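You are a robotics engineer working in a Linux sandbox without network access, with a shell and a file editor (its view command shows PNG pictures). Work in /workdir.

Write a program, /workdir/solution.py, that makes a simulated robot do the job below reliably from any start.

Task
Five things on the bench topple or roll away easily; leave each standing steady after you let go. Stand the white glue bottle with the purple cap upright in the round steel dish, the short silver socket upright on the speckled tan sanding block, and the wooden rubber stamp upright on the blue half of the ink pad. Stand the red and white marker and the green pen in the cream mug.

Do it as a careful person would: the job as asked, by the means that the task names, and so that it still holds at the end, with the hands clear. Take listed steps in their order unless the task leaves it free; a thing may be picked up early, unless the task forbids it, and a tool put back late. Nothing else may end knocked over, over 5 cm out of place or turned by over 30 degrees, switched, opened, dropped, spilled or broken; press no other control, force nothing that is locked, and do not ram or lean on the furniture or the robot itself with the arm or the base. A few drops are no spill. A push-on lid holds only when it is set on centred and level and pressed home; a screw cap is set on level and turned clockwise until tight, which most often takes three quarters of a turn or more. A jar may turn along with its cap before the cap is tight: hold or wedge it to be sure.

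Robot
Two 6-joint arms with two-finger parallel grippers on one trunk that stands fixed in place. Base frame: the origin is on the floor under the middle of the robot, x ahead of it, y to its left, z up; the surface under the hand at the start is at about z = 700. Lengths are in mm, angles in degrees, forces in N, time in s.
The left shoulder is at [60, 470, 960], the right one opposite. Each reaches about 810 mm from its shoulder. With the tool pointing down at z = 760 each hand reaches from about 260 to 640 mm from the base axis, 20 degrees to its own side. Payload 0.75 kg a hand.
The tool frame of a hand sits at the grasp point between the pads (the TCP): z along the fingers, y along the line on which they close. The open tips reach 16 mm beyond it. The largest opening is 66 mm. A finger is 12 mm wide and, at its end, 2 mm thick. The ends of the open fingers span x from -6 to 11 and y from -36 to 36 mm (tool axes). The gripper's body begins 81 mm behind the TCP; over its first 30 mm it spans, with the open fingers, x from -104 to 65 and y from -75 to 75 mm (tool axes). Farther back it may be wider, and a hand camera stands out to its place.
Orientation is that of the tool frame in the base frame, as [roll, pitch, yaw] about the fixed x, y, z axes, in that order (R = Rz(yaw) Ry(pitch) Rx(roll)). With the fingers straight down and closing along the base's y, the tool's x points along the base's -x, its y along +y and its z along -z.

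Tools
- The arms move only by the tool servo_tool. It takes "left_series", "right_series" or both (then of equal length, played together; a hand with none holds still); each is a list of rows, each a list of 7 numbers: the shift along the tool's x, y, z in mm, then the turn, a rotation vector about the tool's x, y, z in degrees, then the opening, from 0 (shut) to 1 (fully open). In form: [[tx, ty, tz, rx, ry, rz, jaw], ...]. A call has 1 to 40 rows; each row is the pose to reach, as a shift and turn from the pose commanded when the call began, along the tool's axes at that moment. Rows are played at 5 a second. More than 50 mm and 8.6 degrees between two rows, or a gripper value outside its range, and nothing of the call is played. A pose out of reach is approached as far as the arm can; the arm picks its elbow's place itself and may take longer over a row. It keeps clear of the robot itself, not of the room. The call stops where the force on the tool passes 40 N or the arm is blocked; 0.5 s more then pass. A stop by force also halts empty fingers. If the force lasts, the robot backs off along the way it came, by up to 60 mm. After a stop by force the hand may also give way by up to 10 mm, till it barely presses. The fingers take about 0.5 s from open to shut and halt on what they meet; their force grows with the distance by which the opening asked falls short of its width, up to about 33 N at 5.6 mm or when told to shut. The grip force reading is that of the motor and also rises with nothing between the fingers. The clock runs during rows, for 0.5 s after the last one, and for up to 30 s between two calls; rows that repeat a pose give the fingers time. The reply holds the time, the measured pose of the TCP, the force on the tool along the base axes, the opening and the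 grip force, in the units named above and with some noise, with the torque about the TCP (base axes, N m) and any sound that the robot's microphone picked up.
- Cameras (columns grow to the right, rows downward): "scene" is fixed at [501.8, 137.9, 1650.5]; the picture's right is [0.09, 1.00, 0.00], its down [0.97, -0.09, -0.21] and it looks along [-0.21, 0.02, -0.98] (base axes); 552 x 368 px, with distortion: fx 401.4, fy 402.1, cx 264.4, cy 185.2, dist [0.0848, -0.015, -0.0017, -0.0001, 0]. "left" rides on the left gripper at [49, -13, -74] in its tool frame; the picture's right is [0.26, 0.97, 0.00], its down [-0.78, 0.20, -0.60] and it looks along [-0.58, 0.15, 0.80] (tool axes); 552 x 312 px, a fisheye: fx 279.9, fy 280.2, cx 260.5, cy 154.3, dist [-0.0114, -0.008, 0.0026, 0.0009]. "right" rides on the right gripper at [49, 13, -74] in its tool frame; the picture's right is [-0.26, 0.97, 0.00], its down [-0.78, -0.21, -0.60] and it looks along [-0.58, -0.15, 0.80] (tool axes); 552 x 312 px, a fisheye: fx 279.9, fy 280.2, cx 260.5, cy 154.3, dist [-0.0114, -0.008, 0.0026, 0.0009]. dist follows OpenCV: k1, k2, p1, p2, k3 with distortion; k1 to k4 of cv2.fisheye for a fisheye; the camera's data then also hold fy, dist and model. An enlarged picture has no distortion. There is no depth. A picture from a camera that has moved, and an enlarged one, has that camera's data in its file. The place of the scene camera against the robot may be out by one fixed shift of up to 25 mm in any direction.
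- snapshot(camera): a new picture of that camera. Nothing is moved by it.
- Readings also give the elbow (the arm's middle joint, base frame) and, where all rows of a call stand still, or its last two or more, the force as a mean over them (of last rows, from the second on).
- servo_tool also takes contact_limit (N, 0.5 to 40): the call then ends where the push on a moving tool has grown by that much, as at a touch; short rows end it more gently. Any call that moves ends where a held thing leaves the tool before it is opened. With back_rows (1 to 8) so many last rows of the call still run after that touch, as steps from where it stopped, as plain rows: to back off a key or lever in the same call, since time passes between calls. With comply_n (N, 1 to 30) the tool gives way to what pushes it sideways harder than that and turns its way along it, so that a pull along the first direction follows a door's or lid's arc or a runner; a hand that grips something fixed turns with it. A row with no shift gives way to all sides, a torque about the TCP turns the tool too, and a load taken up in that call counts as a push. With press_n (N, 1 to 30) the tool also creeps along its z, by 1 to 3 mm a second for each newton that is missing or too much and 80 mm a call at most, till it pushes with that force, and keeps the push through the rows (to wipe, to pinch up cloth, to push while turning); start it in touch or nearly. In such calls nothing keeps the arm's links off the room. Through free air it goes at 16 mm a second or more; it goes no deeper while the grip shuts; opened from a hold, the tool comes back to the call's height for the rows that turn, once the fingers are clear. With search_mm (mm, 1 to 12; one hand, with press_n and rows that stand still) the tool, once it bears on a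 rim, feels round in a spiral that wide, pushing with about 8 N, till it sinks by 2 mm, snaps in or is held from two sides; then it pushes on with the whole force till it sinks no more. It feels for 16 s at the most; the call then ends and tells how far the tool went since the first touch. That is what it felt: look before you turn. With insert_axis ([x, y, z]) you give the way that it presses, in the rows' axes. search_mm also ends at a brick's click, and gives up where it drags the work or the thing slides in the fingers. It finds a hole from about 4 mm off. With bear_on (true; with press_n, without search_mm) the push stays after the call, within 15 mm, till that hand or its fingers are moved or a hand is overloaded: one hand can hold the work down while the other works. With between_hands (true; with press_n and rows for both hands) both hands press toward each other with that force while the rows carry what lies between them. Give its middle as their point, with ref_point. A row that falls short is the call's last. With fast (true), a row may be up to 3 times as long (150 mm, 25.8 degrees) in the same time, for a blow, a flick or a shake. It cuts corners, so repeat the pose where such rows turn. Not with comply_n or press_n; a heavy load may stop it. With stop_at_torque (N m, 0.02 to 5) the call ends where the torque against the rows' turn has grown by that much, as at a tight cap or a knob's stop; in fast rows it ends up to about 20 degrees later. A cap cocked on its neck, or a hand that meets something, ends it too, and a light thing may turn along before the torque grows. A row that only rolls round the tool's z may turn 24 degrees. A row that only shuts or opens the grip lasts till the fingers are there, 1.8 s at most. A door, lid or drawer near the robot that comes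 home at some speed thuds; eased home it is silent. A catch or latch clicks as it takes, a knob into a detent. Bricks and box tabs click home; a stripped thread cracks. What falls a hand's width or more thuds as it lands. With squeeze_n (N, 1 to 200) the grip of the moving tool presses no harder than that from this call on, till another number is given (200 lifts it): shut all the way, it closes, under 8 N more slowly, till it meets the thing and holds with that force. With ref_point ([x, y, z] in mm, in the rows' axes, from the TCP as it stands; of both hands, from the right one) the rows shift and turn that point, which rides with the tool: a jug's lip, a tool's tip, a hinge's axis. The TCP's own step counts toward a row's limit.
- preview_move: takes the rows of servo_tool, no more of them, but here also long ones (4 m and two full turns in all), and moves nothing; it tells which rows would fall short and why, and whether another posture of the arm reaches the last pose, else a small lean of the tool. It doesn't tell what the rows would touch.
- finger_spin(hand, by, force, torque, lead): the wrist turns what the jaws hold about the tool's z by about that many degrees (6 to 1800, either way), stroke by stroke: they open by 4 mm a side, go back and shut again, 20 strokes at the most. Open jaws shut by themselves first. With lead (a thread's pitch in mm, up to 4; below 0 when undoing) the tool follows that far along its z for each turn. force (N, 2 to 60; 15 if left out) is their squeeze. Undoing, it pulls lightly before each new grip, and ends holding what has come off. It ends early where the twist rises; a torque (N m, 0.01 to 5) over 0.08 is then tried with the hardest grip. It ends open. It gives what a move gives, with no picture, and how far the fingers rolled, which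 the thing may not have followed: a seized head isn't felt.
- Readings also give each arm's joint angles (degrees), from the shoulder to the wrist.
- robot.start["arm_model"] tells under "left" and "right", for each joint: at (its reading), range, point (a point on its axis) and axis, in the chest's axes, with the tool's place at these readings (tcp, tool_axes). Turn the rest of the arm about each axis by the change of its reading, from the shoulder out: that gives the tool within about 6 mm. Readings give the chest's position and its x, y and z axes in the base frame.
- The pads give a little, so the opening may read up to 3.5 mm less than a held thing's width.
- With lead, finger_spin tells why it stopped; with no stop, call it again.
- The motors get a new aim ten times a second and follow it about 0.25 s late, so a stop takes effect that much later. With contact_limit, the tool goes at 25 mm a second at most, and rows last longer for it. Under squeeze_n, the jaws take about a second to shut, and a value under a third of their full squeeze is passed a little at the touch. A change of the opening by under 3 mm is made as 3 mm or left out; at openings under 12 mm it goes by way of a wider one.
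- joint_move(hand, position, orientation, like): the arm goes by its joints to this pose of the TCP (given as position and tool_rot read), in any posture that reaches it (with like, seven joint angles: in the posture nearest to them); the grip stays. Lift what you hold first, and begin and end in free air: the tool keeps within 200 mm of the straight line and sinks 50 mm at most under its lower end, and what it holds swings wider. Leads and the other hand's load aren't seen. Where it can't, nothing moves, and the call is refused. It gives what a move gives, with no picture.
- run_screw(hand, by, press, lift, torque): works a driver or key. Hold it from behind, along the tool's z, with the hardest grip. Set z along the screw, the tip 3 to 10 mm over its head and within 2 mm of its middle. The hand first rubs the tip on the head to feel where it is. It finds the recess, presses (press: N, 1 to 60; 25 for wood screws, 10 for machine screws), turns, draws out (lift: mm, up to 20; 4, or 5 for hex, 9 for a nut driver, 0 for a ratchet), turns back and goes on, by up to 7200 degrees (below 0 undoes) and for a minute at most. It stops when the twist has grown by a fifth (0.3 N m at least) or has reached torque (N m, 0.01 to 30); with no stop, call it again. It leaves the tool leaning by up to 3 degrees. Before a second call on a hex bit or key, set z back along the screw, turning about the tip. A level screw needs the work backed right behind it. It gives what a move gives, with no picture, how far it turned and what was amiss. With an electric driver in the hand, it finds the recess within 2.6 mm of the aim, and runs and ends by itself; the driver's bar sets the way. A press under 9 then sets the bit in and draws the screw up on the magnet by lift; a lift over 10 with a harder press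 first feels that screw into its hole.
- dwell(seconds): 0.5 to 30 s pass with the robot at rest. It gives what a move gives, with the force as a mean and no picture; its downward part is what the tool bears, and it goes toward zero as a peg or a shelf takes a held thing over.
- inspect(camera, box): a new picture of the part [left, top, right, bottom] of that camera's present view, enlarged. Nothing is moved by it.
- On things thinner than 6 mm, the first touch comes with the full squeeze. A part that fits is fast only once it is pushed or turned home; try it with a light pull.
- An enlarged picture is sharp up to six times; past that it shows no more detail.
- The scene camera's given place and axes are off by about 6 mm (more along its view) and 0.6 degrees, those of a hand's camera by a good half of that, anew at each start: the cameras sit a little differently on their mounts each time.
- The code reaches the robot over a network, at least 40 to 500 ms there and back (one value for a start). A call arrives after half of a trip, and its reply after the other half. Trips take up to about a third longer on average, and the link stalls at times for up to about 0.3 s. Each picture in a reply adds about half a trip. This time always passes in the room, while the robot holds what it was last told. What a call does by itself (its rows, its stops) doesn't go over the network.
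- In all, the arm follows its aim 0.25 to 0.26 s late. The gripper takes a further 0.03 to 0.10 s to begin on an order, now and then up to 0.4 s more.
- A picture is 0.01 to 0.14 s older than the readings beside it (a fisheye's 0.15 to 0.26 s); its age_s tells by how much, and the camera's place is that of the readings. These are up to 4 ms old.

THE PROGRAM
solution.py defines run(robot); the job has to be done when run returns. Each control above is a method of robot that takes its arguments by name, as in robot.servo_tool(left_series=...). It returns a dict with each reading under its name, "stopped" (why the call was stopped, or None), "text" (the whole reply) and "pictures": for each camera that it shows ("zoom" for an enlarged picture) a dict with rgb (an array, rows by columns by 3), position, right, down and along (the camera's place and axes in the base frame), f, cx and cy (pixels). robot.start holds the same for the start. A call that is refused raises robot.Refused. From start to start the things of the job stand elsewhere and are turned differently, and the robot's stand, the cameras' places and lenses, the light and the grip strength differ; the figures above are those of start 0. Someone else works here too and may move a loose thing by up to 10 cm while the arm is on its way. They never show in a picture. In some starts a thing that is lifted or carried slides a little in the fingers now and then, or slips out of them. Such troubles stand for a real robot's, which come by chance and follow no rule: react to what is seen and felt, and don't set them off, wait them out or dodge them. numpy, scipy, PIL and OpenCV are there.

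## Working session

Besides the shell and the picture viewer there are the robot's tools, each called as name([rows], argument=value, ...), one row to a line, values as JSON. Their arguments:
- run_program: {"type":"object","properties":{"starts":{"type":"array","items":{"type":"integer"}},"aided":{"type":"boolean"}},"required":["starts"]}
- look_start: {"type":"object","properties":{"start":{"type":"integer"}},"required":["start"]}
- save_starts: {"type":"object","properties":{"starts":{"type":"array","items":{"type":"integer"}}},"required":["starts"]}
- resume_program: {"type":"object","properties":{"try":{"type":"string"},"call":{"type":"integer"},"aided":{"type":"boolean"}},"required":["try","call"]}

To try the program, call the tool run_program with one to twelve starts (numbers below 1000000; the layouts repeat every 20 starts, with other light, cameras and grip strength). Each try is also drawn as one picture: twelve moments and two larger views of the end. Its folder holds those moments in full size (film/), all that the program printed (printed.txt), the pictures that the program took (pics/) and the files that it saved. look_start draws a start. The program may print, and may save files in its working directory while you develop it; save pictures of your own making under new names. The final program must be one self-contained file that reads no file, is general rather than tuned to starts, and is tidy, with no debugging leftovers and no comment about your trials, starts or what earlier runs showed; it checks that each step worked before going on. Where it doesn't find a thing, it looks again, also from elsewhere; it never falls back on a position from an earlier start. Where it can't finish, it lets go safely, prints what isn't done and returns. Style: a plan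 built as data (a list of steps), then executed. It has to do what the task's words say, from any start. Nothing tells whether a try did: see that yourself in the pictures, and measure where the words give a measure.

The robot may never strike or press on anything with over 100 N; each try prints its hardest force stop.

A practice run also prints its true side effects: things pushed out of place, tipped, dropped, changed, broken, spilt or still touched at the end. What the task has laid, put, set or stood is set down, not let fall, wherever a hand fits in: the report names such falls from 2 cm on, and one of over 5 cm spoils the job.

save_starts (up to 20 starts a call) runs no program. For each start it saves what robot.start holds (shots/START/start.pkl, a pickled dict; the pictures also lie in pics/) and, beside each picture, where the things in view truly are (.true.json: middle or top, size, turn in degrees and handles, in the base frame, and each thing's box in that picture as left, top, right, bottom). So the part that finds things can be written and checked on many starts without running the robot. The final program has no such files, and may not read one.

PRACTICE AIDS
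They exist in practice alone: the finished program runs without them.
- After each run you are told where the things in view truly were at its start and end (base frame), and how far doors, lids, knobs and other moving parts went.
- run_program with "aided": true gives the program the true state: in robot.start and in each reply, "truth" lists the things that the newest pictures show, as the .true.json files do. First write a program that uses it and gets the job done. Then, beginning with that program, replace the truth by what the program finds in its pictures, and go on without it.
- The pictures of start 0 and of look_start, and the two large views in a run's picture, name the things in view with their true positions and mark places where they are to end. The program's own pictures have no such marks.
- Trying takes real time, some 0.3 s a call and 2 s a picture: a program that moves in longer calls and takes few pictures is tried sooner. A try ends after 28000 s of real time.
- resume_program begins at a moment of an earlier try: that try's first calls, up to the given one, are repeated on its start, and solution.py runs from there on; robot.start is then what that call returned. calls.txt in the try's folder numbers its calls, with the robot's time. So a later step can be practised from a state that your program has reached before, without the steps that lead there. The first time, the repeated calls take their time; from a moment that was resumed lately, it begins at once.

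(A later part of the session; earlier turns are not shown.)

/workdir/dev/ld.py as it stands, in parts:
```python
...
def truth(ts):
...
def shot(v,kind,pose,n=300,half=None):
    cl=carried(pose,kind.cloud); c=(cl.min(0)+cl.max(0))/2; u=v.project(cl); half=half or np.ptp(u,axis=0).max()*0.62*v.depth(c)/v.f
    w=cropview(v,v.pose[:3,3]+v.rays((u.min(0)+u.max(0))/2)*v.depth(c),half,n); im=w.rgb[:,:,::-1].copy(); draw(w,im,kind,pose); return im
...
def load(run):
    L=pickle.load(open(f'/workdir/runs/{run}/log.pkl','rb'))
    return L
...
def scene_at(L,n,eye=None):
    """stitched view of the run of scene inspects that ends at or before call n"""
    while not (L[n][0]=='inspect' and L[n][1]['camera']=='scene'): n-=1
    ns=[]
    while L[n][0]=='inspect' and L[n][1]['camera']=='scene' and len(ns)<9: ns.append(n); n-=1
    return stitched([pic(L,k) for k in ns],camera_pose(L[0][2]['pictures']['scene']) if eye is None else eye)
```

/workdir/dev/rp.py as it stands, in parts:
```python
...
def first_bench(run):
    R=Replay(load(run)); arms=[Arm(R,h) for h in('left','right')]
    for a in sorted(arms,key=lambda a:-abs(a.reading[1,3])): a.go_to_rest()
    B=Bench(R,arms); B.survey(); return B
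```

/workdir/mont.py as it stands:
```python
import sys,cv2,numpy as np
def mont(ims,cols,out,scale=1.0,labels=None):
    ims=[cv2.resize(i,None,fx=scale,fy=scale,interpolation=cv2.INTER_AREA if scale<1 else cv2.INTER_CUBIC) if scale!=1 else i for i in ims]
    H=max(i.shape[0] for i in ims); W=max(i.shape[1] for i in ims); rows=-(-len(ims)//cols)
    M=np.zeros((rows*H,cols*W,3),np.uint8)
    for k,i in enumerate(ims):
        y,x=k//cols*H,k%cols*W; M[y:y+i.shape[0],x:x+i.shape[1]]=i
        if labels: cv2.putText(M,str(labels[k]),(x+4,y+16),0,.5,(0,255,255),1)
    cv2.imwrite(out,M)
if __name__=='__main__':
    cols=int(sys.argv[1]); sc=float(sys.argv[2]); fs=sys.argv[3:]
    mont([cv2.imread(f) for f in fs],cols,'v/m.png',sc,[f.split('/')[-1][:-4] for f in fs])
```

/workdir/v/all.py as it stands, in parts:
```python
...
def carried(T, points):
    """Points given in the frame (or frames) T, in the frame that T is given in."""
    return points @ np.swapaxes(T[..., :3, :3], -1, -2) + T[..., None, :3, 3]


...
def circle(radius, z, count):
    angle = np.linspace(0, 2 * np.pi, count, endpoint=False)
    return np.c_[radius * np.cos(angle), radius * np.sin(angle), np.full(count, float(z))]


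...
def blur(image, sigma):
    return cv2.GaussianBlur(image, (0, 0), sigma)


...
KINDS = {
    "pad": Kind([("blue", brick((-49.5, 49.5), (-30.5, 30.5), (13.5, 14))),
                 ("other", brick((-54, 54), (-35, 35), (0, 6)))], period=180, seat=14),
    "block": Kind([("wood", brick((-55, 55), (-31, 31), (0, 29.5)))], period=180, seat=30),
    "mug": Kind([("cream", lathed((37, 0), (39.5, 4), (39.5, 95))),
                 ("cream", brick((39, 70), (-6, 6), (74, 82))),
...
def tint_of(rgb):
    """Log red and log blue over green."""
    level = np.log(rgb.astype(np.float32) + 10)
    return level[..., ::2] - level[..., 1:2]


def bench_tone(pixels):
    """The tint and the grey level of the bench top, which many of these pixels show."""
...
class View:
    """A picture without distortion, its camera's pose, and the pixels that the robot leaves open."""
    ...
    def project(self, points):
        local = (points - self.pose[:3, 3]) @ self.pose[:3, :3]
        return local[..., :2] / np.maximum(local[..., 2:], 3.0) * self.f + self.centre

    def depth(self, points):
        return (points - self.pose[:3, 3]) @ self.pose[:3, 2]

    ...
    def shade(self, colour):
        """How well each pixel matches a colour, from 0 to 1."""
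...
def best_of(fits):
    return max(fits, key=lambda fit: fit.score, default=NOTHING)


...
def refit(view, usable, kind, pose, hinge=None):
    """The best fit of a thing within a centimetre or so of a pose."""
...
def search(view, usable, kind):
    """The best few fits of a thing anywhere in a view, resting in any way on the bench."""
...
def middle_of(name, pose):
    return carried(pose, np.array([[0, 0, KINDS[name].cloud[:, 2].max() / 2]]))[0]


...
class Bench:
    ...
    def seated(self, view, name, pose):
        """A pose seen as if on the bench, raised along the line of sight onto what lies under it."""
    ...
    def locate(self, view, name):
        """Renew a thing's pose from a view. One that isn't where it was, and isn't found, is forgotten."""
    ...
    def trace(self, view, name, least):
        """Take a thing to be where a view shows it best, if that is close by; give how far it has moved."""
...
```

```bash
cd /workdir && cat src/g_plan.py src/h_job.py
```

```text
# ---------------------------------------------------------------------------------- planning

APPROACH = 90.0     # the hand comes in, and leaves, straight along its fingers over this length
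FINGER_BALLS = 12


@dataclass
class Move:
    """A way for one arm to take a thing to a new pose."""

    arm: Arm
    hold: np.ndarray    # the thing's pose in the tool frame
    opening: float      # the gap of the fingers as they come in
    goal: np.ndarray    # the pose in which the thing is let go
    cost: float
    way: np.ndarray = None      # the tool's poses, if the thing isn't carried but tipped up on the bench


def grasps(name, pose):
    """Tool poses that take a thing as it rests now, with the gap to come in by and a cost for each."""
    kind, found = KINDS[name], []
    upright, level = pose[2, 2] > 0.9, carried(pose, kind.cloud)[:, 2].min()
    for rank, height in enumerate(kind.grips):
        grip = carried(pose, np.array([[0, 0, height]]))[0]
        if upright:
            floor = level + kind.lowest_tip
            choices = grid(range(0, 360, 15), (-20, -8, 4, 14, 24, 34, 44, 54, 64), [0])
        else:
            floor = level + (3.0 if kind.stands else 0.0)
            along = np.degrees(np.arctan2(pose[1, 2], pose[0, 2]))
            choices = grid((along, along + 180), np.arange(-30, 61, 7.5), (0, -10, 10, -20, 20))
        for yaw, tilt, roll in choices:
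            opening = kind.width + (24 if upright or kind.stands else 20 if roll == 0 else 13)
            R = turn(z=yaw) @ turn(x=roll) @ turn(y=-tilt) @ DOWN
            ends = grid((-4.9, 4.9), (-opening / 2 - 2, opening / 2 + 2), [0])
            depth = min(13.0 if upright else 9.0, (grip[2] - floor + carried(R, ends)[:, 2].min()) / -R[2, 2])
            if depth > 0.3:
                cost = 0.25 * rank + (roll / 18) ** 2 + 0.5 * ramp(-depth, -5, 0)
                cost += ((tilt - 8) / (80 if tilt > 8 else 25)) ** 2 if upright else (tilt / 70) ** 2
                found.append((shift(*grip) @ R @ shift(*(depth * UP - FINGERTIP)), opening, cost))
    return [np.array(column) for column in zip(*found)]


def goals_on(where, place):
    """Poses in which a thing may be let go on its place, and a cost for each."""
    seat = place @ shift(z=KINDS[where].seat)
    if where == "pad":
        choices = grid((0, -10, 10), [0], (0, -8, 8, 172, 180, 188))
        costs = np.abs(choices[:, 0]) / 20 + 0.3 * (choices[:, 2] % 180 > 0)
    else:
        choices = grid(*([(0, -15, 15, -30, 30), (0, -7, 7)] if where == "block" else [[0], [0]]), range(0, 360, 15))
        costs = (choices[:, 0] / 20) ** 2 + np.abs(choices[:, 1]) / 12
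    return np.array([seat @ shift(x, y) @ turn(z=angle) for x, y, angle in choices]), costs


def goals_in_mug(bench, name, by_top):
    """Poses of a pen that stands in the mug, clear of its wall and the other pen, and a cost for each."""
    kind, mug = KINDS[name], bench.poses["mug"]
    length, radius = kind.cloud[:, 2].max(), kind.width / 2
    choices = grid(range(0, 360, 15), (6, 18), range(17))
    offsets = np.vstack([np.zeros(3), circle(11, 0, 4), circle(20, 0, 12)])
    end = np.eye(4) if by_top else shift(z=length) @ turn(y=180)
    poses = np.array([shift(*mug[:3, 3] + offsets[int(k)]) @ turn(z=yaw) @ shift(z=KINDS["mug"].seat + 44)
                      @ turn(x=lean) @ shift(z=-42 / np.cos(np.radians(lean))) for yaw, lean, k in choices])
    axis = carried(poses, np.outer(np.linspace(0, 90, 10), UP))
    room = MUG_INSIDE - radius - np.linalg.norm(axis[..., :2] - mug[:2, 3], axis=-1).max(1)
    for other, pose in bench.poses.items():
        if other != name and bench.is_done(other, "mug"):
            tree = cKDTree(carried(pose, KINDS[other].cloud))
            swept = np.concatenate([axis + lift * UP for lift in range(0, 100, 12)], 1)
            room = np.minimum(room, tree.query(swept)[0].min(1) - radius)
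    good = room > min(4.0, room.max() - 2)
    return poses[good] @ end, ramp(-room[good], -14, 0) * 2


def hover_height(where):
    """How far over its goal a thing is brought before it is lowered."""
    return {"dish": 60.0, "mug": 112.0}.get(where, 36.0)


def posture_cost(arm, poses):
    """A cost for reaching tool poses; infinite beyond the joints' limits."""
    q = arm.joints_for(poses)
    room = joint_room(q)
    cost = 1.5 * ramp(-room, -16, 0) ** 2 + 0.3 * (q[..., 3] / 90) ** 2 + 0.15 * (q[..., 5] / 120) ** 2
    return np.where(room > 0, cost + ramp(-q[..., 2], -STRETCHED - 6, -STRETCHED + 16), np.inf)


def slant_cost(poses):
    """A cost for tool poses whose fingers don't point down."""
    slant = np.degrees(np.arccos(np.clip(-poses[..., 2, 2], -1, 1)))
    return np.where(slant < 76, (slant / 55) ** 2, np.inf)


def clearance(arm, obstacles, q, gap, load=None):
    """The room that hand, forearm and load (points in the tool frame) have at each of some postures."""
    centres, radii = arm.balls(q, gap)
    room = np.minimum(obstacles.query(centres, distance_upper_bound=100)[0], 100) - radii
    over_bench = centres[..., FINGER_BALLS:, 2] - radii[FINGER_BALLS:] - BENCH
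    room = np.minimum(room.min(-1), over_bench.min(-1))
    if load is not None:
        points = carried(arm.true_pose(q, arm.error), load)
        near = np.minimum(obstacles.query(points, distance_upper_bound=50)[0], points[..., 2] - BENCH)
        room = np.minimum(room, near.min(-1))
    return room


def room_cost(arm, obstacles, poses, gap, lift):
    """A cost for the tight spots at tool poses, and on the ways that back off from them or lift them."""
    ways = [poses @ shift(z=-back) for back in np.linspace(0, APPROACH, 5)]
    ways += [shift(z=share * lift) @ poses for share in (0.33, 0.67, 1)]
    q = arm.joints_for(np.array(ways))
    room = clearance(arm, obstacles, q, gap).min(0)
    return np.where((room > 3) & (joint_room(q).min(0) > -2), 3 * ramp(-room, -24, 0) ** 2, np.inf)


def release_gap(name):
    return KINDS[name].width + (22 if KINDS[name].stands else 13)


def best_goal(bench, arm, name, where, holds, costs, goals=None):
    """Among ways to hold a thing, each with its cost, the best one and its goal: (cost, index, goal)."""
    obstacles, kind = bench.obstacles(arm, [name] + [where] * (where in ("block", "pad"))), KINDS[name]
    tcp_height = np.linalg.inv(holds)[:, 2, 3]
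    by_top = tcp_height > kind.cloud[:, 2].max() / 2
    best = (np.inf, None, None)
    for top in np.unique(by_top):
        chosen = np.flatnonzero((by_top == top) & np.isfinite(costs))
        if goals is not None:
            poses, extra = goals, np.zeros(len(goals))
        elif where == "mug":
            poses, extra = goals_in_mug(bench, name, top)
        else:
            poses, extra = goals_on(where, bench.poses[where])
        tools = poses @ np.linalg.inv(holds[chosen])[:, None]
        total = costs[chosen, None] + extra + posture_cost(arm, tools) + slant_cost(tools)
        if where == "mug":
            total += 1.5 * (tools[..., 2, 0] < 0)   # so held, the hand's camera would look past the mug
        order = np.argsort(total, axis=None)[:np.isfinite(total).sum()]
        for batch in np.array_split(order[:3000], 15):
            i, j = np.unravel_index(batch, total.shape)
            if len(batch) == 0 or total[i[0], j[0]] > best[0]:
                break
            full = total[i, j] + room_cost(arm, obstacles, tools[i, j], release_gap(name), hover_height(where))
            k = full.argmin()
            best = min(best, (full[k], chosen[i[k]], poses[j[k]]), key=lambda choice: choice[0])
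    return best


def best_move(bench, name, pose, where, goals=None):
    """The best way for either arm to take a thing from a pose to its place, or to one of some goals."""
    tools, openings, costs = grasps(name, pose)
    moves = []
    for arm in bench.arms:
        total = costs + posture_cost(arm, tools)
        obstacles = bench.obstacles(arm, [name])
        for opening in np.unique(openings):
            some = np.isfinite(total) & (openings == opening)
            if some.any():
                total[some] += room_cost(arm, obstacles, tools[some], opening, 60.0)
        holds = np.linalg.inv(tools) @ pose
        cost, k, goal = best_goal(bench, arm, name, where, holds, total, goals)
        if np.isfinite(cost):
            moves.append(Move(arm, holds[k], openings[k], goal, cost))
    return min(moves, key=lambda move: move.cost, default=None)


def free_spots(bench, name, near):
    """For each of some free spots of the bench, the nearest to a point first, frames turned all ways."""
    spots = BenchMap.LOW + 30 * np.argwhere(bench.room[::30, ::30] > (45 if KINDS[name].stands else 75))
    for other, pose in bench.poses.items():
        if other != name:
            spots = spots[cKDTree(carried(pose, KINDS[other].cloud)[:, :2]).query(spots)[0] > 55]
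    return [np.array([shift(*spot, BENCH) @ turn(z=angle) for angle in range(0, 360, 30)])
            for spot in sorted(spots, key=lambda spot: np.linalg.norm(spot - near))[:20]]


def rest_of(name, pose):
    """The way of resting that is most like a pose."""
    return max(KINDS[name].rests, key=lambda rest: rest[2, :3] @ pose[2, :3])


def tipping_moves(bench, name):
    """Moves that draw a lying thing clear of the others, and tip it up about the edge of its foot.
    The hand may lag behind its turn, as its top pivots between the fingers."""
    kind, pose, parts = KINDS[name], bench.poses[name], np.linspace(0, 1, 19)
    edge, top = shift(y=-kind.lying[0][2, 3]), shift(z=kind.grips[0])
    arc = np.array([edge @ turn(x=-90 * part) @ np.linalg.inv(edge) for part in parts])
    for arm in bench.arms:
        obstacles = bench.obstacles(arm, [name])
        for pull in range(0, 100, 15):
            things = pose @ shift(z=pull) @ arc
            if obstacles.query(carried(things[-1], kind.cloud))[0].min() > 20:
                break
        for tool, opening, cost in zip(*grasps(name, pose)):
            for lag in (0, 20, 40, 60, 90) if abs(tool[2, 1]) < 0.01 else ():
                pivots = np.array([turn(x=lag * part) for part in parts])
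                way = np.array([tool, *things[1:] @ top @ pivots[1:] @ np.linalg.inv(pose @ top) @ tool])
                total = cost + lag / 60 + posture_cost(arm, way).max() + slant_cost(way[-1])
                if np.isfinite(total):
                    total += room_cost(arm, obstacles, way[[0, 1, 6, 12, 18]], opening, 0.0).max()
                    yield Move(arm, np.linalg.inv(tool) @ pose, opening, things[-1], total, way)


def relays(bench, name, where):
    """Moves that bring a thing to a free spot, upright or lying as it does, from which it can go on."""
    pose = bench.poses[name]
    for frames in free_spots(bench, name, (pose[:2, 3] + bench.poses[where][:2, 3]) / 6 + (200, 0)):
        lying = np.split(frames @ rest_of(name, pose), 6) if pose[2, 2] < 0.9 else []
        for goals in [frames] * KINDS[name].stands + lying:
            first = best_move(bench, name, pose, None, goals)
            second = first and best_move(bench, name, first.goal, where)
            if second:
                yield replace(first, cost=first.cost + second.cost + 1.5)


def plan_move(bench, name, where):
    """A move that brings a thing to its place, or else (with None for the place) nearer to that."""
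    pose, direct = bench.poses[name], None
    if pose[2, 2] < 0.9 and KINDS[name].load > 0.1:     # too heavy to be held level by its top
        moves = list(tipping_moves(bench, name))
    else:
        direct = best_move(bench, name, pose, where)
        moves = [direct] if direct and direct.cost < 6 else [direct, *islice(relays(bench, name, where), 8)]
    move = min(filter(None, moves), key=lambda move: move.cost, default=None)
    if move is None or move.cost == np.inf:
        raise Setback("no arm has a clear way to do it")
    return move, where if move is direct else None


def route(arm, obstacles, end):
    """Joint angles of a clear way from the hand's pose to another, in three legs: up, across and down."""
    load = carried(arm.hold, KINDS[arm.held].cloud[::7]) if arm.held else None
    lifts = (0, 30, 60, 100, 150, 210)

    def legs_from(pose):
        legs = [arm.joints_for(line(pose, shift(z=lift) @ pose, 10.0)) for lift in lifts]
        rooms = [clearance(arm, obstacles, leg, arm.opening) for leg in legs]
        return [(lift, leg) for lift, leg, room in zip(lifts, legs, rooms)
                if joint_room(leg).min() > -4 and room.min() > min(room[0] - 3, 12)]

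    best = (np.inf, None)
    downs = legs_from(end)
    for lift, up in legs_from(arm.pose):
        for drop, down in downs:
            across = np.linspace(up[-1], down[-1], int(np.abs(up[-1] - down[-1]).max() / 2.5) + 3)
            room = clearance(arm, obstacles, across, arm.opening, load).min()
            if room > 8:
                best = min(best, (lift + drop + 25 * max(0, 30 - room), (up, across, down[::-1])),
                           key=lambda choice: choice[0])
    if best[1] is None:
        raise Setback("no clear way for the arm")
    return [leg for leg in best[1] if np.abs(leg[0] - leg[-1]).max() > 0.2]


# --------------------------------------------------------------------------------------- job

def travel(bench, arm, end):
    for leg in route(arm, bench.obstacles(arm), end):
        arm.follow(leg, 28.0 if arm.held else 40.0)


def look_at(bench, arm, point):
    """A view of the bench about a point, from high over it and past the fingers; None if none can be had."""
    poses = np.array([shift(*point, BENCH) @ turn(z=yaw) @ turn(y=-tilt) @ DOWN @ shift(56, -15 * arm.sign, -275)
                      for yaw in range(0, 360, 30) for tilt in (-15, 0, 15, 30)])
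    costs = posture_cost(arm, poses) + 5 * (1 + poses[:, 2, 2])
    for pose in poses[np.argsort(costs)[:min(np.isfinite(costs).sum(), 5)]]:
        try:
            travel(bench, arm, pose)
        except Setback:
            continue
        view = arm.look(bench.map)
        if view:
            return view
    return None


def seek(bench, name, where):
    """Look from the hands for a thing or its place, if the scene camera doesn't show them."""
    def missing():
        return [each for each in (where, name) if each not in bench.poses]

    first = bench.poses.get(where, shift(400, 0))[:2, 3]
    known = cKDTree([first] + [pose[:2, 3] for pose in bench.poses.values()])
    points = BenchMap.LOW + np.argwhere(bench.top[140:500:150, 150::200]) * (150, 200) + (140, 150)
    points = sorted([first, *points[known.query(points)[0] < 220]], key=lambda point: np.linalg.norm(point - first))
    for arm in sorted(bench.arms, key=lambda arm: -arm.sign * first[1]):
        for point in points:
            view = missing() and arm.sign * point[1] >= 0 and look_at(bench, arm, point)
            for each in missing() if view else ():
                bench.locate(view, each)
        withdraw(bench, arm)
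    if missing():
        raise Setback(f"can't find the {' or the '.join(missing())}")


def pick(bench, name, move):
    """Come up to a thing, looking on the way, and take it."""
    arm, kind = move.arm, KINDS[name]
    first = bench.poses[name]
    grasp = first @ np.linalg.inv(move.hold)

    def target(back):
        now = bench.poses[name]
        change = shift(*(now - first)[:3, 3]) if first[2, 2] > 0.9 else now @ np.linalg.inv(first)
        return change @ grasp @ shift(z=-back)

    def check():
        if not bench.glance(arm, name):
            raise Setback(f"the {name} isn't where it was")

    if arm.last_seen is None and not look_at(bench, arm, (min(first[0, 3], 420), first[1, 3])):
        raise Setback("the hand's camera can't make out the bench")
    arm.set_fingers(move.opening, 30.0)
    travel(bench, arm, target(APPROACH))
    check()
    arm.settle(target(50.0), 4.0)
    check()
    if not bench.review(arm.pose[:3, 3], but=name):
        raise Setback("something else isn't where it was")
    arm.settle(target(22.0), 3.0)
    check()
    if kind.stands:
        arm.settle(target(0.0), 2.2)
        check()
    else:
        arm.settle(shift(z=7) @ target(0.0), 2.5)
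        check()
        arm.touch_down(target(0.0), 5.0)
    arm.set_fingers(max(kind.width - 9, 0), 5.0)
    arm.set_fingers(0.0, 30.0)
    if not -6 < arm.gap - kind.width < 5:
        raise Setback(f"the fingers closed to {arm.gap:.0f} mm, not on the {name}")
    hold = np.linalg.inv(arm.pose) @ bench.poses.pop(name)
    grip = min(carried(hold, np.outer(kind.grips, UP)), key=np.linalg.norm)
    arm.held, arm.hold, arm.may_swing = name, shift(y=-grip[1]) @ hold, first[2, 2] < 0.9


def lift_off(bench, arm):
    """Raise the held thing a little; tell whether it still sits in the fingers as it did."""
    before = arm.hold
    arm.glide(shift(z=14) @ arm.pose, free=False)
    arm.look(bench.map)
    bench.review(arm.pose[:3, 3], but=arm.held)
    return np.linalg.norm(middle_of(arm.held, arm.hold) - middle_of(arm.held, before)) < 7


def let_go(bench, arm, goal):
    """Open the fingers from a thing that has come down at about its goal, and draw back."""
    name = arm.held
    bench.poses[name], arm.held = shift(*(arm.pose @ arm.hold - goal)[:2, 3]) @ goal, None
    arm.opening = KINDS[name].width + 3
    arm.set_fingers(release_gap(name), 4.0)
    arm.glide(arm.pose @ shift(z=-APPROACH), free=False)


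def tip_up(bench, arm, move):
    """Tip the held thing up on the bench, with a grip so light that it can pivot, and let go."""
    way = shift(z=-3) @ arm.pose @ np.linalg.inv(move.way[0]) @ move.way[1:]   # low, so that its foot stays put
    arm.squeeze, arm.hold = LIGHT_SQUEEZE, np.linalg.inv(move.way[-1]) @ move.goal
    try:
        arm.set_fingers(0.0, 30.0)
        arm.follow(arm.joints_for(way), 9.0, free=False)
        let_go(bench, arm, move.goal)
    finally:
        arm.squeeze, arm.held = FULL_SQUEEZE, None


def put(bench, arm, where, goal):
    """Carry the held thing to a goal and let go of it there; False if that has to be planned anew."""
    start, hold = bench.poses[where] if where else np.eye(4), arm.hold

    def target(lift):
        change = (bench.poses[where] - start)[:3, 3] if where else np.zeros(3)
        return shift(*change + lift * UP) @ goal @ np.linalg.inv(arm.hold)

    def as_planned():
        in_place = bench.glance(arm, where) if where else arm.look(bench.map) or True
        return in_place and np.linalg.norm(twist(hold, arm.hold)[3:]) < 10

    hover = hover_height(where)
    travel(bench, arm, target(hover))
    if not (as_planned() and bench.review(arm.pose[:3, 3], but=where)):
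        return False
    for lift in sorted({hover - 10, 26.0}, reverse=True):
        arm.settle(target(lift), 3.0)
        if not as_planned():
            arm.glide(shift(z=hover - lift) @ arm.pose)
            return False
    height = arm.touch_down(target(0.0), {"mug": 5.0, None: 35.0}.get(where, 9.0))
    if where and (where != "mug" if height is None else height > 23):
        arm.glide(target(hover))
        return False
    let_go(bench, arm, goal)
    return True


def deliver(bench, arm, where, origin):
    """Bring the held thing to its place, following that if it has been moved."""
    for _ in range(4):
        if where not in bench.poses:
            travel(bench, arm, shift(z=40) @ origin)
            bench.locate(bench.scene_view(), where)
        if where not in bench.poses:
            break
        goal = best_goal(bench, arm, arm.held, where, arm.hold[None], np.zeros(1))[2]
        if goal is None:
            break
        if put(bench, arm, where, goal):
            return
    raise Setback(f"the {where} isn't where it was")


def put_aside(bench, arm, origin):
    """Set the held thing down on a free spot near its origin: upright, or as it lay, or else as it hangs."""
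    name, hanging = arm.held, DOWN @ arm.hold
    hanging = shift(*-middle_of(name, hanging)[:2], -carried(hanging, KINDS[name].cloud)[:, 2].min()) @ hanging
    for rest in KINDS[name].rests[0], rest_of(name, origin), hanging:
        for frames in free_spots(bench, name, middle_of(name, origin)[:2]):
            cost, _, goal = best_goal(bench, arm, name, None, arm.hold[None], np.zeros(1), frames @ rest)
            try:
                if cost < 3:
                    put(bench, arm, None, goal)
            except Setback as setback:
                print(f"setting it aside: {setback}")
            if not arm.held:
                return


def withdraw(bench, arm):
    """Bring an arm back to its rest, out of the scene camera's view."""
    for _ in range(4):
        try:
            if arm.opening < arm.gap + 1 and not arm.held:
                arm.set_fingers(min(arm.gap + 20, FULL_GAP), 6.0)
            if clearance(arm, bench.obstacles(arm), arm.joints, arm.opening) < 10:
                arm.glide(arm.pose @ shift(z=-60), free=False)
            travel(bench, arm, arm.true_pose(inverse(arm.shoulder, arm.rest), arm.error))
            arm.go_to_rest()
            return
        except (Setback, arm.robot.Refused) as setback:
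            print(f"withdrawing the {arm.side} arm: {setback}")


def attempt(bench, name, where, fussy):
    """One go at a step. Whatever happens, it ends with empty hands at rest."""
    if name not in bench.poses or where not in bench.poses:
        seek(bench, name, where)
        if bench.is_done(name, where):
            return
    move, where = plan_move(bench, name, where)
    arm, origin = move.arm, bench.poses[name]
    try:
        pick(bench, name, move)
        if move.way is not None:
            tip_up(bench, arm, move)
        elif not lift_off(bench, arm) and fussy and origin[2, 2] > 0.9:
            arm.touch_down(origin @ np.linalg.inv(arm.hold), 9.0)
            let_go(bench, arm, origin)
            raise Setback(f"the {name} slid in the fingers, and was set down again")
        elif where:
            deliver(bench, arm, where, origin @ np.linalg.inv(arm.hold))
        else:
            put(bench, arm, None, move.goal)
    finally:
        if arm.held:
            put_aside(bench, arm, origin)
        bench.poses.setdefault(name, origin)
        withdraw(bench, arm)
    if where == "mug":
        del bench.poses[name]   # it falls against the rim, and counts only once it is seen there


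def run(robot):
    arms = [Arm(robot, side) for side in ("left", "right")]
    for arm in sorted(arms, key=lambda arm: -abs(arm.reading[1, 3])):
        arm.go_to_rest()
    bench = Bench(robot, arms)
    tries = dict.fromkeys(PLAN, 0)
    while True:
        bench.survey()
        open_steps = [step for step in PLAN if not bench.is_done(*step)]
        step = next((step for step in open_steps if tries[step] < TRIES_PER_STEP), None)
        if step is None or any(arm.held for arm in arms):
            break
        tries[step] += 1 if all(name in bench.poses for name in step) else 3
        try:
            attempt(bench, *step, fussy=tries[step] < 4)
        except (Setback, robot.Refused) as setback:
            print(f"{step[0]} to {step[1]}: {setback}")
    for name, where in open_steps:
        print(f"not done: the {name} isn't standing on or in the {where}")
    if not open_steps:
        print("done: all five things stand in their places")
```

```bash
cd /workdir && cat t50.py dev/ld.py dev/rp.py dev/tail.py ev.sh; ls runs | tail -40
```

```text
exec(open('dev/rp.py').read())
from dataclasses import replace
import re
name=sys.argv[1]
for run in sys.argv[2:]:
    L=load(run); ns=[int(re.match(r'\[(\d+)\]',l)[1]) for l in open(f'runs/{run}/trace.txt') if '] survey' in l]
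    if run<'015' and not run.startswith('010'): ns=[ns[0],ns[-1]]
    if run.startswith('010'): ns=ns[-1:]
    B=first_bench(run); last=None
    for n in ns:
        T={}
        for c,k,o in L[:n+1]: T.update(truth(o.get('truth',[])))
        if last is not None and np.allclose(last,T[name][0]): continue
        last=T[name][0]
        v=scene_at(L,n,B.eye); usable=B.usable(v,name) if n==ns[0] and not run.startswith('010') else v.open; o=[]
        for rest in KINDS[name].rests:
            k=replace(KINDS[name]); k.rests=[rest]
            fits=[refit(v,usable,k,B.seated(v,name,f.pose)) for f in search(v,usable,k)[:4]]
            f=best_of([f for f in fits if np.linalg.norm(middle_of(name,f.pose)[:2]-T[name][0][:2])<50]); o.append(round(float(f.score),2))
        print(run,n,'tilt',T[name][2],'z',T[name][0][2],o,flush=True)
import pickle,glob,time,sys,os,numpy as np,cv2
sys.path.insert(0,'/workdir')
from mont import mont
np.set_printoptions(suppress=True,linewidth=200,precision=2)
exec(compile(''.join(open(f).read() for f in sorted(glob.glob('/workdir/src/*.py'))),'/workdir/v/all.py','exec'),globals())
open('/workdir/v/all.py','w').write(''.join(open(f).read() for f in sorted(glob.glob('/workdir/src/*.py'))))
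NAMES={'glue bottle':'bottle','19 mm socket':'socket','rubber stamp':'stamp','marker pen':'marker','pen':'pen','mug':'mug','ink pad':'pad','sanding block':'block','screw dish':'dish'}
def truth(ts):
    D={}
    for t in ts:
        n=NAMES.get(t['name'])
        if not n or (n=='pad' and 'top' not in t): continue
        c=np.array(t.get('centre',t.get('top')),float); y=t['yaw']
        if n=='mug': c[:2]-=18.5*np.array([np.cos(np.radians(y)),np.sin(np.radians(y))])
        D[n]=(c,y,t.get('tilt',0))
    return D
def read_pose(o,h):
    T=shift(*o[h+'_position']); T[:3,:3]=Rotation.from_euler('xyz',o[h+'_tool_rot'],degrees=True).as_matrix(); return T
def draw(v,im,kind,pose,col=(0,255,255)):
    for c,pts in kind.parts:
        h=cv2.convexHull((v.project(carried(pose,pts))*16).clip(-1e5,1e5).astype(np.int32)); cv2.polylines(im,[h],True,col,1,cv2.LINE_AA,4)
    for r,z in kind.rings:
        cv2.polylines(im,[(v.project(carried(pose,circle(r,z,40)))*16).clip(-1e5,1e5).astype(np.int32)],True,(0,0,255),1,cv2.LINE_AA,4)
def cropview(v,c,half,n=300):
    u=v.project(c); k=n/(2*half*v.f/v.depth(c))
    return View(cv2.warpAffine(v.rgb,np.c_[k*np.eye(2),n/2-k*u],(n,n),flags=cv2.INTER_CUBIC),v.pose,v.f*k,(v.centre-u)*k+n/2)
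def shot(v,kind,pose,n=300,half=None):
    cl=carried(pose,kind.cloud); c=(cl.min(0)+cl.max(0))/2; u=v.project(cl); half=half or np.ptp(u,axis=0).max()*0.62*v.depth(c)/v.f
    w=cropview(v,v.pose[:3,3]+v.rays((u.min(0)+u.max(0))/2)*v.depth(c),half,n); im=w.rgb[:,:,::-1].copy(); draw(w,im,kind,pose); return im
def yaw_of(T): 
    a=T[:3,0] if T[2,2]>.9 else T[:3,2]
    return np.degrees(np.arctan2(a[1],a[0]))
def load(run):
    L=pickle.load(open(f'/workdir/runs/{run}/log.pkl','rb'))
    return L
def pic(L,n,cam='zoom'):
    p=dict(L[n][2]['pictures'][cam])
    if p['rgb'].ndim<3: p['rgb']=cv2.imdecode(p['rgb'],1)
    return p
def scene_at(L,n,eye=None):
    """stitched view of the run of scene inspects that ends at or before call n"""
    while not (L[n][0]=='inspect' and L[n][1]['camera']=='scene'): n-=1
    ns=[]
    while L[n][0]=='inspect' and L[n][1]['camera']=='scene' and len(ns)<9: ns.append(n); n-=1
    return stitched([pic(L,k) for k in ns],camera_pose(L[0][2]['pictures']['scene']) if eye is None else eye)
exec(open('/workdir/dev/ld.py').read())
class Replay:
    """answers the calls from a log, in order"""
    class Refused(Exception): pass
    def __init__(s,L): s.L=L; s.n=0; s.start=L[0][2]
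    def __getattr__(s,name):
        def g(**k):
            s.n+=1; c,kk,o=s.L[s.n]; assert c==name,(s.n,c,name)
            return {**o,'pictures':{cam:pic(s.L,s.n,cam) for cam in o.get('pictures',{})}}
        return g
def first_bench(run):
    R=Replay(load(run)); arms=[Arm(R,h) for h in('left','right')]
    for a in sorted(arms,key=lambda a:-abs(a.reading[1,3])): a.go_to_rest()
    B=Bench(R,arms); B.survey(); return B


# ---- dev only
import pickle as _pk, time as _tm
_T=[]; _run=run; _LOG=[]; _ST={'n':0}
def _f(a,n=1): return np.array2string(np.round(np.asarray(a,float),n),separator=' ',max_line_width=300,suppress_small=True,formatter={'float':lambda v:f'{v:.{n}f}'})
def _tr(*a): _T.append(f"[{_ST['n']}] "+' '.join(str(x) for x in a))
def _wrap(owner,name,fmt):
    f=getattr(owner,name) if not isinstance(owner,dict) else owner[name]
    def g(*a,**k):
        try: r=f(*a,**k)
        except Exception as e: _tr(name,'EXC',repr(e)[:150]); raise
        s=fmt(r,*a,**k)
        if s is not None: _tr(name,s)
        return r
    if isinstance(owner,dict): owner[name]=g
    else: setattr(owner,name,g)
def _tilt(T): return round(float(np.degrees(np.arccos(np.clip(-T[2,2],-1,1)))*(1 if T[2,0]<=0 else -1)))
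_wrap(Arm,'follow',lambda r,a,path,pace,free=True: f"{a.side[0]} p{pace:.0f}{'' if free else ' touch'} at {_f(a.pose[:3,3],0)} miss {_f(twist(a.true_pose(path[-1],a.error),a.pose)[:3])} dq {_f(a.joints-path[-1],2)} h {_f(a.heading,0)} gap {a.gap} F {_f(_ST['last'][a.side+'_ft_force'],0)}")
_wrap(Arm,'believe',lambda r,a,q,g,s,n: f"{r} {_f(twist(g,s))} sd {_f(np.sqrt(np.diag(n))[:3])} lens {_f((a.lens-a.mount)[:3,3])}")
_wrap(Arm,'look',lambda r,a,m: None if r else 'FAILED')
_wrap(Arm,'set_fingers',lambda r,a,o,p: f"{o} -> {a.gap}")
_wrap(Arm,'touch_down',lambda r,a,T,d: f"{r if r is None else round(r,1)} after {_f(twist(T,a.pose)[:3])}")
_wrap(Arm,'felt',lambda r,a: f"{_f(r)} z {a.pose[2,3]:.1f}")
_rf=refit
def refit(v,u,k,p,*a):
    r=_rf(v,u,k,p,*a); _ST['fit']=(r,p); return r
_wrap(Bench,'verdict',lambda r,b,v,n: f"{n} {'scene' if v.pose[2,3]>1500 else 'hand'} {r} "+(lambda x: f"score {x[0].score:.2f} shown {x[0].shown:.2f} d {_f(middle_of(n,x[0].pose)-middle_of(n,x[1]))}" if x else '')(_ST.pop('fit',None)))
_wrap(Bench,'spot',lambda r,b,v,u,n: f"{n} {r.score:.2f} {r.shown:.2f} {_f(middle_of(n,r.pose),0)} z{r.pose[2,2]:.2f}" if b.first_view else None)
_wrap(Bench,'survey',lambda r,b: ' '.join(f"{n}{_f(middle_of(n,p),0)}" for n,p in b.poses.items()))
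_wrap(globals(),'plan_move',lambda r,b,n,w: f"{n}->{r[1]} {r[0].arm.side} cost {r[0].cost:.1f} tilt {_tilt(b.poses[n]@np.linalg.inv(r[0].hold))}>{_tilt(r[0].goal@np.linalg.inv(r[0].hold))} q {_f(r[0].arm.joints_for(b.poses[n]@np.linalg.inv(r[0].hold)),0)} {_f(r[0].arm.joints_for(r[0].goal@np.linalg.inv(r[0].hold)),0)}")
_wl=Arm.watch_load
def _watch(a,v,t):
    h=a.hold; _wl(a,v,t)
    if h is not a.hold: _tr('HOLD',a.held,_f(middle_of(a.held,t@a.hold)-middle_of(a.held,t@h)),_f(twist(h,a.hold)[3:]))
Arm.watch_load=_watch
_wrap(Bench,'review',lambda r,b,p,but: None if r else 'MOVED')
_ARMS=[]
_wrap(Arm,'__init__',lambda r,a,*x: _ARMS.append(a))
_wrap(Arm,'look',lambda r,a,m: _LOG[-1][2].update(state=dict(held=a.held,hold=a.hold,pose=a.pose,lens=a.lens,gap=a.gap,side=a.side,poses=dict(_ST['bench'].poses))))
_wrap(Bench,'__init__',lambda r,b,*x: _ST.update(bench=b))
_wrap(Bench,'scale',lambda r,b,v: _LOG[0][2].update(eye=b.eye))
DROPS={}
_follow=Arm.follow; _play=Arm.play
def _play2(a,commands,openings):
    if a.held in DROPS and len(commands)>8 and np.linalg.norm((commands[-1]-commands[0])[:2,3])>60:
        k=int(len(commands)*DROPS.pop(a.held)); _tr('DROP',a.held,_f(middle_of(a.held,a.base(a.error)@commands[k]@a.hold),0))
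        commands=commands[:k+5]; openings=list(openings[:k])+[60]*3+[0]*2; commands=commands+commands[-1:]*4; openings=(openings+[0]*9)[:len(commands)]
    _play(a,commands,openings)
Arm.play=_play2
class _Rec:
    def __init__(s,r): 
        s.r=r; s.start=dict(r.start); s.Refused=r.Refused
        if len(s.start.get('pictures',{}))<3:
            s.start=dict(r.dwell(seconds=0.5)); s.start['pictures']={c:r.snapshot(camera=c)['pictures'][c] for c in('scene','left','right')}
        _LOG.append(('start',{},dict(s.start)))
    def __getattr__(s,n):
        f=getattr(s.r,n)
        def g(**k):
            _ST['n']+=1
            try: o=f(**k)
            except s.Refused as e: _LOG.append((n,k,{'refused':str(e)})); raise
            if 'left_position' in o: _ST['last']=o
            if o.get('truth'):
                for t in o['truth']:
                    if 'screw' in t['name'] and 'plate' in t['name']: continue
                    c=np.array(t.get('centre',t.get('top',[0,0,0])),float); key=(t['name'],'top' in t); old=_ST.get(key)
                    if old is not None and np.abs(old-c).max()>4 and not any(a.held and a.held[:4] in t['name'] for a in _ARMS): _tr('TRUTH',t['name'],_f(old,0),'->',_f(c,0),'tilt',t.get('tilt'))
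                    if old is None or np.abs(old-c).max()>4: _ST[key]=c
            if o.get('stopped'): _tr('STOPPED',o['stopped'])
            _LOG.append((n,k,{**o,'pictures':{c:{**p,'rgb':cv2.imencode('.png',p['rgb'])[1]} for c,p in o.get('pictures',{}).items()}})); return o
        return g
def run(robot):
    t=_tm.time()
    try: _run(_Rec(robot))
    finally:
        print('calls',_ST['n'],'time',_ST['last']['time'],'real',round(_tm.time()-t)); open('trace.txt','w').write('\n'.join(_T)+'\n'); _pk.dump(_LOG,open('log.pkl','wb'))
#!/bin/sh
# ev.sh runprefix : events per run
for d in runs/$1*; do echo "== $d"; grep -h "TRUTH\|touch_down\|EXC\|STOPPED\|FAILED\|HOLD\|MOVED" $d/trace.txt | grep -v "TRUTH.* tilt [567][0-9]$" | awk '!($2=="touch_down" && $3+0<2.5 && $3+0>-7 && $3!="None" && $3!="EXC")' | sed 's/ after.*//' | cut -c1-${2:-100} | tr '\n' ';' | cut -c1-1500; echo; done
005_start1
005_start10
005_start13
005_start17
005_start4
005_start7
006_start0
007_start1
007_start2
007_start3
007_start4
008_start5
008_start6
008_start7
008_start8
009_start10
009_start11
009_start12
009_start13
009_start14
009_start9
010_start15
010_start16
010_start18
010_start19
011_start20
011_start35
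011_start36
011_start37
011_start38
011_start39
011_start41
011_start42
011_start43
011_start44
012_start16
013_start16
014_start16
015_start15
016_start19
```

```bash
cd /workdir && cat > t51.py <<'EOF'
exec(open('dev/rp.py').read())
from dataclasses import replace
import re
name='stamp'; ims=[]
for run in sys.argv[1:]:
    L=load(run); ns=[int(re.match(r'\[(\d+)\]',l)[1]) for l in open(f'runs/{run}/trace.txt') if '] survey' in l]
    B=first_bench(run); n=ns[-1]
    T={}
    for c,k,o in L[:n+1]: T.update(truth(o.get('truth',[])))
    v=scene_at(L,n,B.eye)
    B.poses.pop('stamp')
    B.locate(v,'pad')
    usable=B.usable(v,name); o=[]
    for rest in KINDS[name].rests:
        k=replace(KINDS[name]); k.rests=[rest]
        fits=[refit(v,usable,k,B.seated(v,name,f.pose)) for f in search(v,usable,k)]
        f=best_of([f for f in fits if np.linalg.norm(middle_of(name,f.pose)[:2]-T[name][0][:2])<50]); o.append(round(float(f.score),2))
        if f.score>0:
            ims.append(shot(v,k,f.pose,200,60))
            last=f
        else: ims.append(np.zeros((200,200,3),np.uint8))
    c=B.poses['pad'][:3,3]+(0,0,40)
    u=v.project(c); k=200/(2*60*v.f/v.depth(c))
    ims.append(cv2.cvtColor((cv2.warpAffine(v.shade('wood'),np.c_[k*np.eye(2),100-k*u],(200,200))*255).astype(np.uint8),cv2.COLOR_GRAY2BGR))
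    print(run,n,'tilt',T[name][2],'z',T[name][0][2],o,flush=True)
rows=[np.hstack(ims[i:i+8]) for i in range(0,len(ims)-7,8)]
cv2.imwrite('v/m.png',np.vstack(rows))
EOF
time python3 t51.py 011_start20 011_start35 011_start36 011_start37 011_start38 011_start39 011_start41 011_start42 011_start43 011_start44
```

```text
011_start20 294 tilt 0 z 753.0 [0.6, 0.0, 0.0]
011_start35 278 tilt 0 z 753.0 [0.64, 0.37, 0.56]
011_start36 298 tilt 0 z 753.0 [0.64, 0.43, 0.64]
011_start37 257 tilt 0 z 753.0 [0.6, 0.38, 0.56]
011_start38 283 tilt 0 z 753.0 [0.71, 0.38, 0.56]
011_start39 270 tilt 0 z 753.0 [0.6, 0.4, 0.57]
011_start41 265 tilt 0 z 753.0 [0.59, 0.0, 0.51]
011_start42 268 tilt 0 z 753.0 [0.58, 0.44, 0.61]
011_start43 297 tilt 0 z 753.0 [0.0, 0.0, 0.61]
011_start44 297 tilt 0 z 753.0 [0.68, 0.36, 0.61]
real	2m54.521s
user	2m53.327s
sys	0m3.071s
```

View /workdir/v/m.png

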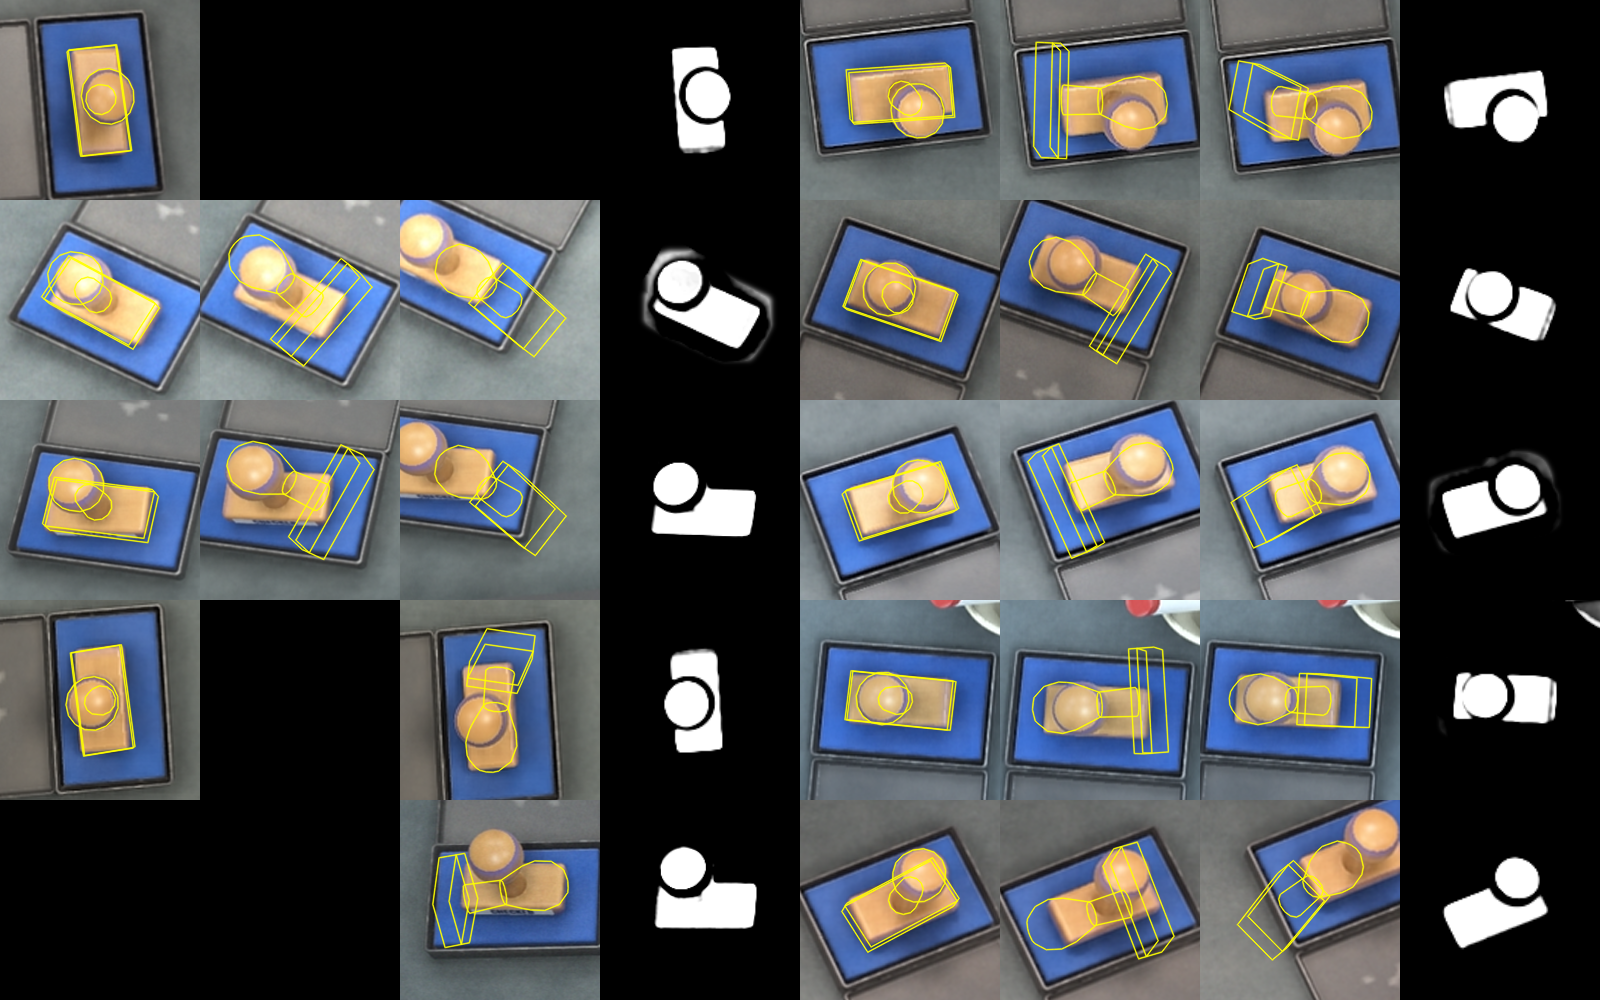

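```bash
cd /workdir && cat > t52.py <<'EOF'
exec(open('dev/rp.py').read())
import re
C={}
for run in sys.argv[1:]:
    L=load(run); ns=[int(re.match(r'\[(\d+)\]',l)[1]) for l in open(f'runs/{run}/trace.txt') if '] survey' in l]
    B=first_bench(run); n=ns[-1]
    T={}
    for c,k,o in L[:n+1]: T.update(truth(o.get('truth',[])))
    v=scene_at(L,n,B.eye); v0=B.first_view
    st=[o['state'] for c,k,o in L if 'state' in o][-1]
    v0.shades={}
    C[run]=dict(v=(v.rgb,v.pose,v.f,v.centre),v0=(v0.rgb,v0.pose,v0.f,v0.centre,v0.open),poses=st['poses'],first=B.first_poses,T=T,beyond=B.beyond,top=B.top)
pickle.dump(C,open('v/finals.pkl','wb'))
EOF
time python3 t52.py 011_start20 011_start35 011_start36 011_start37 011_start38 011_start39 011_start41 011_start42 011_start43 011_start44 009_start9 009_start10 009_start11 009_start12 009_start13 009_start14 008_start5 008_start6 008_start7 008_start8
cat > t53.py <<'EOF'
exec(open('dev/ld.py').read())
C=pickle.load(open('v/finals.pkl','rb')); ims=[]
for run,c in list(C.items())[:12]:
    v=View(*c['v']); soft=blur(v.rgb.astype(np.float32),0.8)
    bt,bg=bench_tone(v.rgb[v.open>0][::7]); red,blue=np.moveaxis(tint_of(soft)-bt,2,0)
    hue=np.degrees(np.arctan2(blue,red)); sat=np.hypot(red,blue)
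    k=carried(c['poses']['stamp'],np.array([[0,0,60.]]))[0]
    best=refit(v,v.open,KINDS['stamp'],c['poses']['stamp']); k=carried(best.pose,np.array([[0,0,60.]]))[0]
    print(run,round(float(best.score),2))
    for r in (10,12,13.5,15,17,19):
        u=v.project(k+circle(r,0,8)).round().astype(int)
        if run in list(C)[:3]: print('  ',r,' '.join(f"{hue[y,x]:4.0f}/{sat[y,x]:.2f}" for x,y in u))
EOF
python3 t53.py
```

```text
011_start20 0.6
   10  -49/0.45  -54/0.51  -54/0.54  -54/0.53  -53/0.53  -54/0.51  -53/0.46  -49/0.48
   12    5/0.25  -46/0.41  -52/0.50  -53/0.53  -53/0.53  -51/0.48  -35/0.32  -16/0.29
   13.5   24/0.24   -5/0.26  -31/0.32  -47/0.43  -33/0.33  -32/0.32    8/0.25   21/0.26
   15  -27/0.28   13/0.25    0/0.26   10/0.21   23/0.22  -14/0.26  -29/0.27  -26/0.29
   17  -46/0.37  -45/0.42  -32/0.28  103/0.42  101/0.42  -44/0.33  -45/0.34  -39/0.35
   19  -43/0.36  -51/0.48  -15/0.23  124/0.62  120/0.58  -46/0.35  -46/0.36   -2/0.24
011_start35 0.64
   10  -53/0.51  -55/0.53  -55/0.54  -54/0.52  -52/0.50  -52/0.48  -44/0.38  -52/0.47
   12  -44/0.38  -53/0.51  -54/0.53  -55/0.52  -42/0.39  -22/0.27   24/0.26  -14/0.26
   13.5    1/0.21  -41/0.34  -51/0.47  -47/0.39  -21/0.29   31/0.26   31/0.27   29/0.23
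   15   69/0.22  -14/0.21   15/0.15  -29/0.31   16/0.25   17/0.25  -18/0.29   29/0.19
   17   58/0.10   23/0.10  116/0.49  -43/0.38  -33/0.32  -42/0.44  -46/0.44  109/0.41
   19   14/0.06  -11/0.04  120/0.56  -53/0.50  -52/0.47  -51/0.53  -51/0.49  122/0.58
011_start36 0.64
   10  -71/0.35  -59/0.38  -45/0.34  -51/0.40  -60/0.44  -74/0.28  -76/0.22  -72/0.32
   12  -63/0.31   58/0.13   60/0.18  -12/0.25  -38/0.31  -69/0.34  -76/0.26  -66/0.37
   13.5    6/0.10  111/0.38  117/0.47   -7/0.22   31/0.28  -57/0.27  -71/0.27  -50/0.28
   15  111/0.39  124/0.55  125/0.59  -44/0.28   30/0.28   24/0.19  -16/0.13    0/0.15
   17  124/0.56  124/0.52  126/0.59  -47/0.32  -23/0.29   30/0.24   31/0.22   98/0.37
   19  126/0.57  114/0.34  126/0.59  -21/0.23  -49/0.37  -19/0.27    5/0.22  121/0.56
011_start37 0.6
011_start38 0.68
011_start39 0.6
011_start41 0.6
011_start42 0.58
011_start43 0.69
011_start44 0.68
009_start9 0.58
009_start10 0.68
real	5m15.301s
user	5m11.176s
sys	0m7.138s
```

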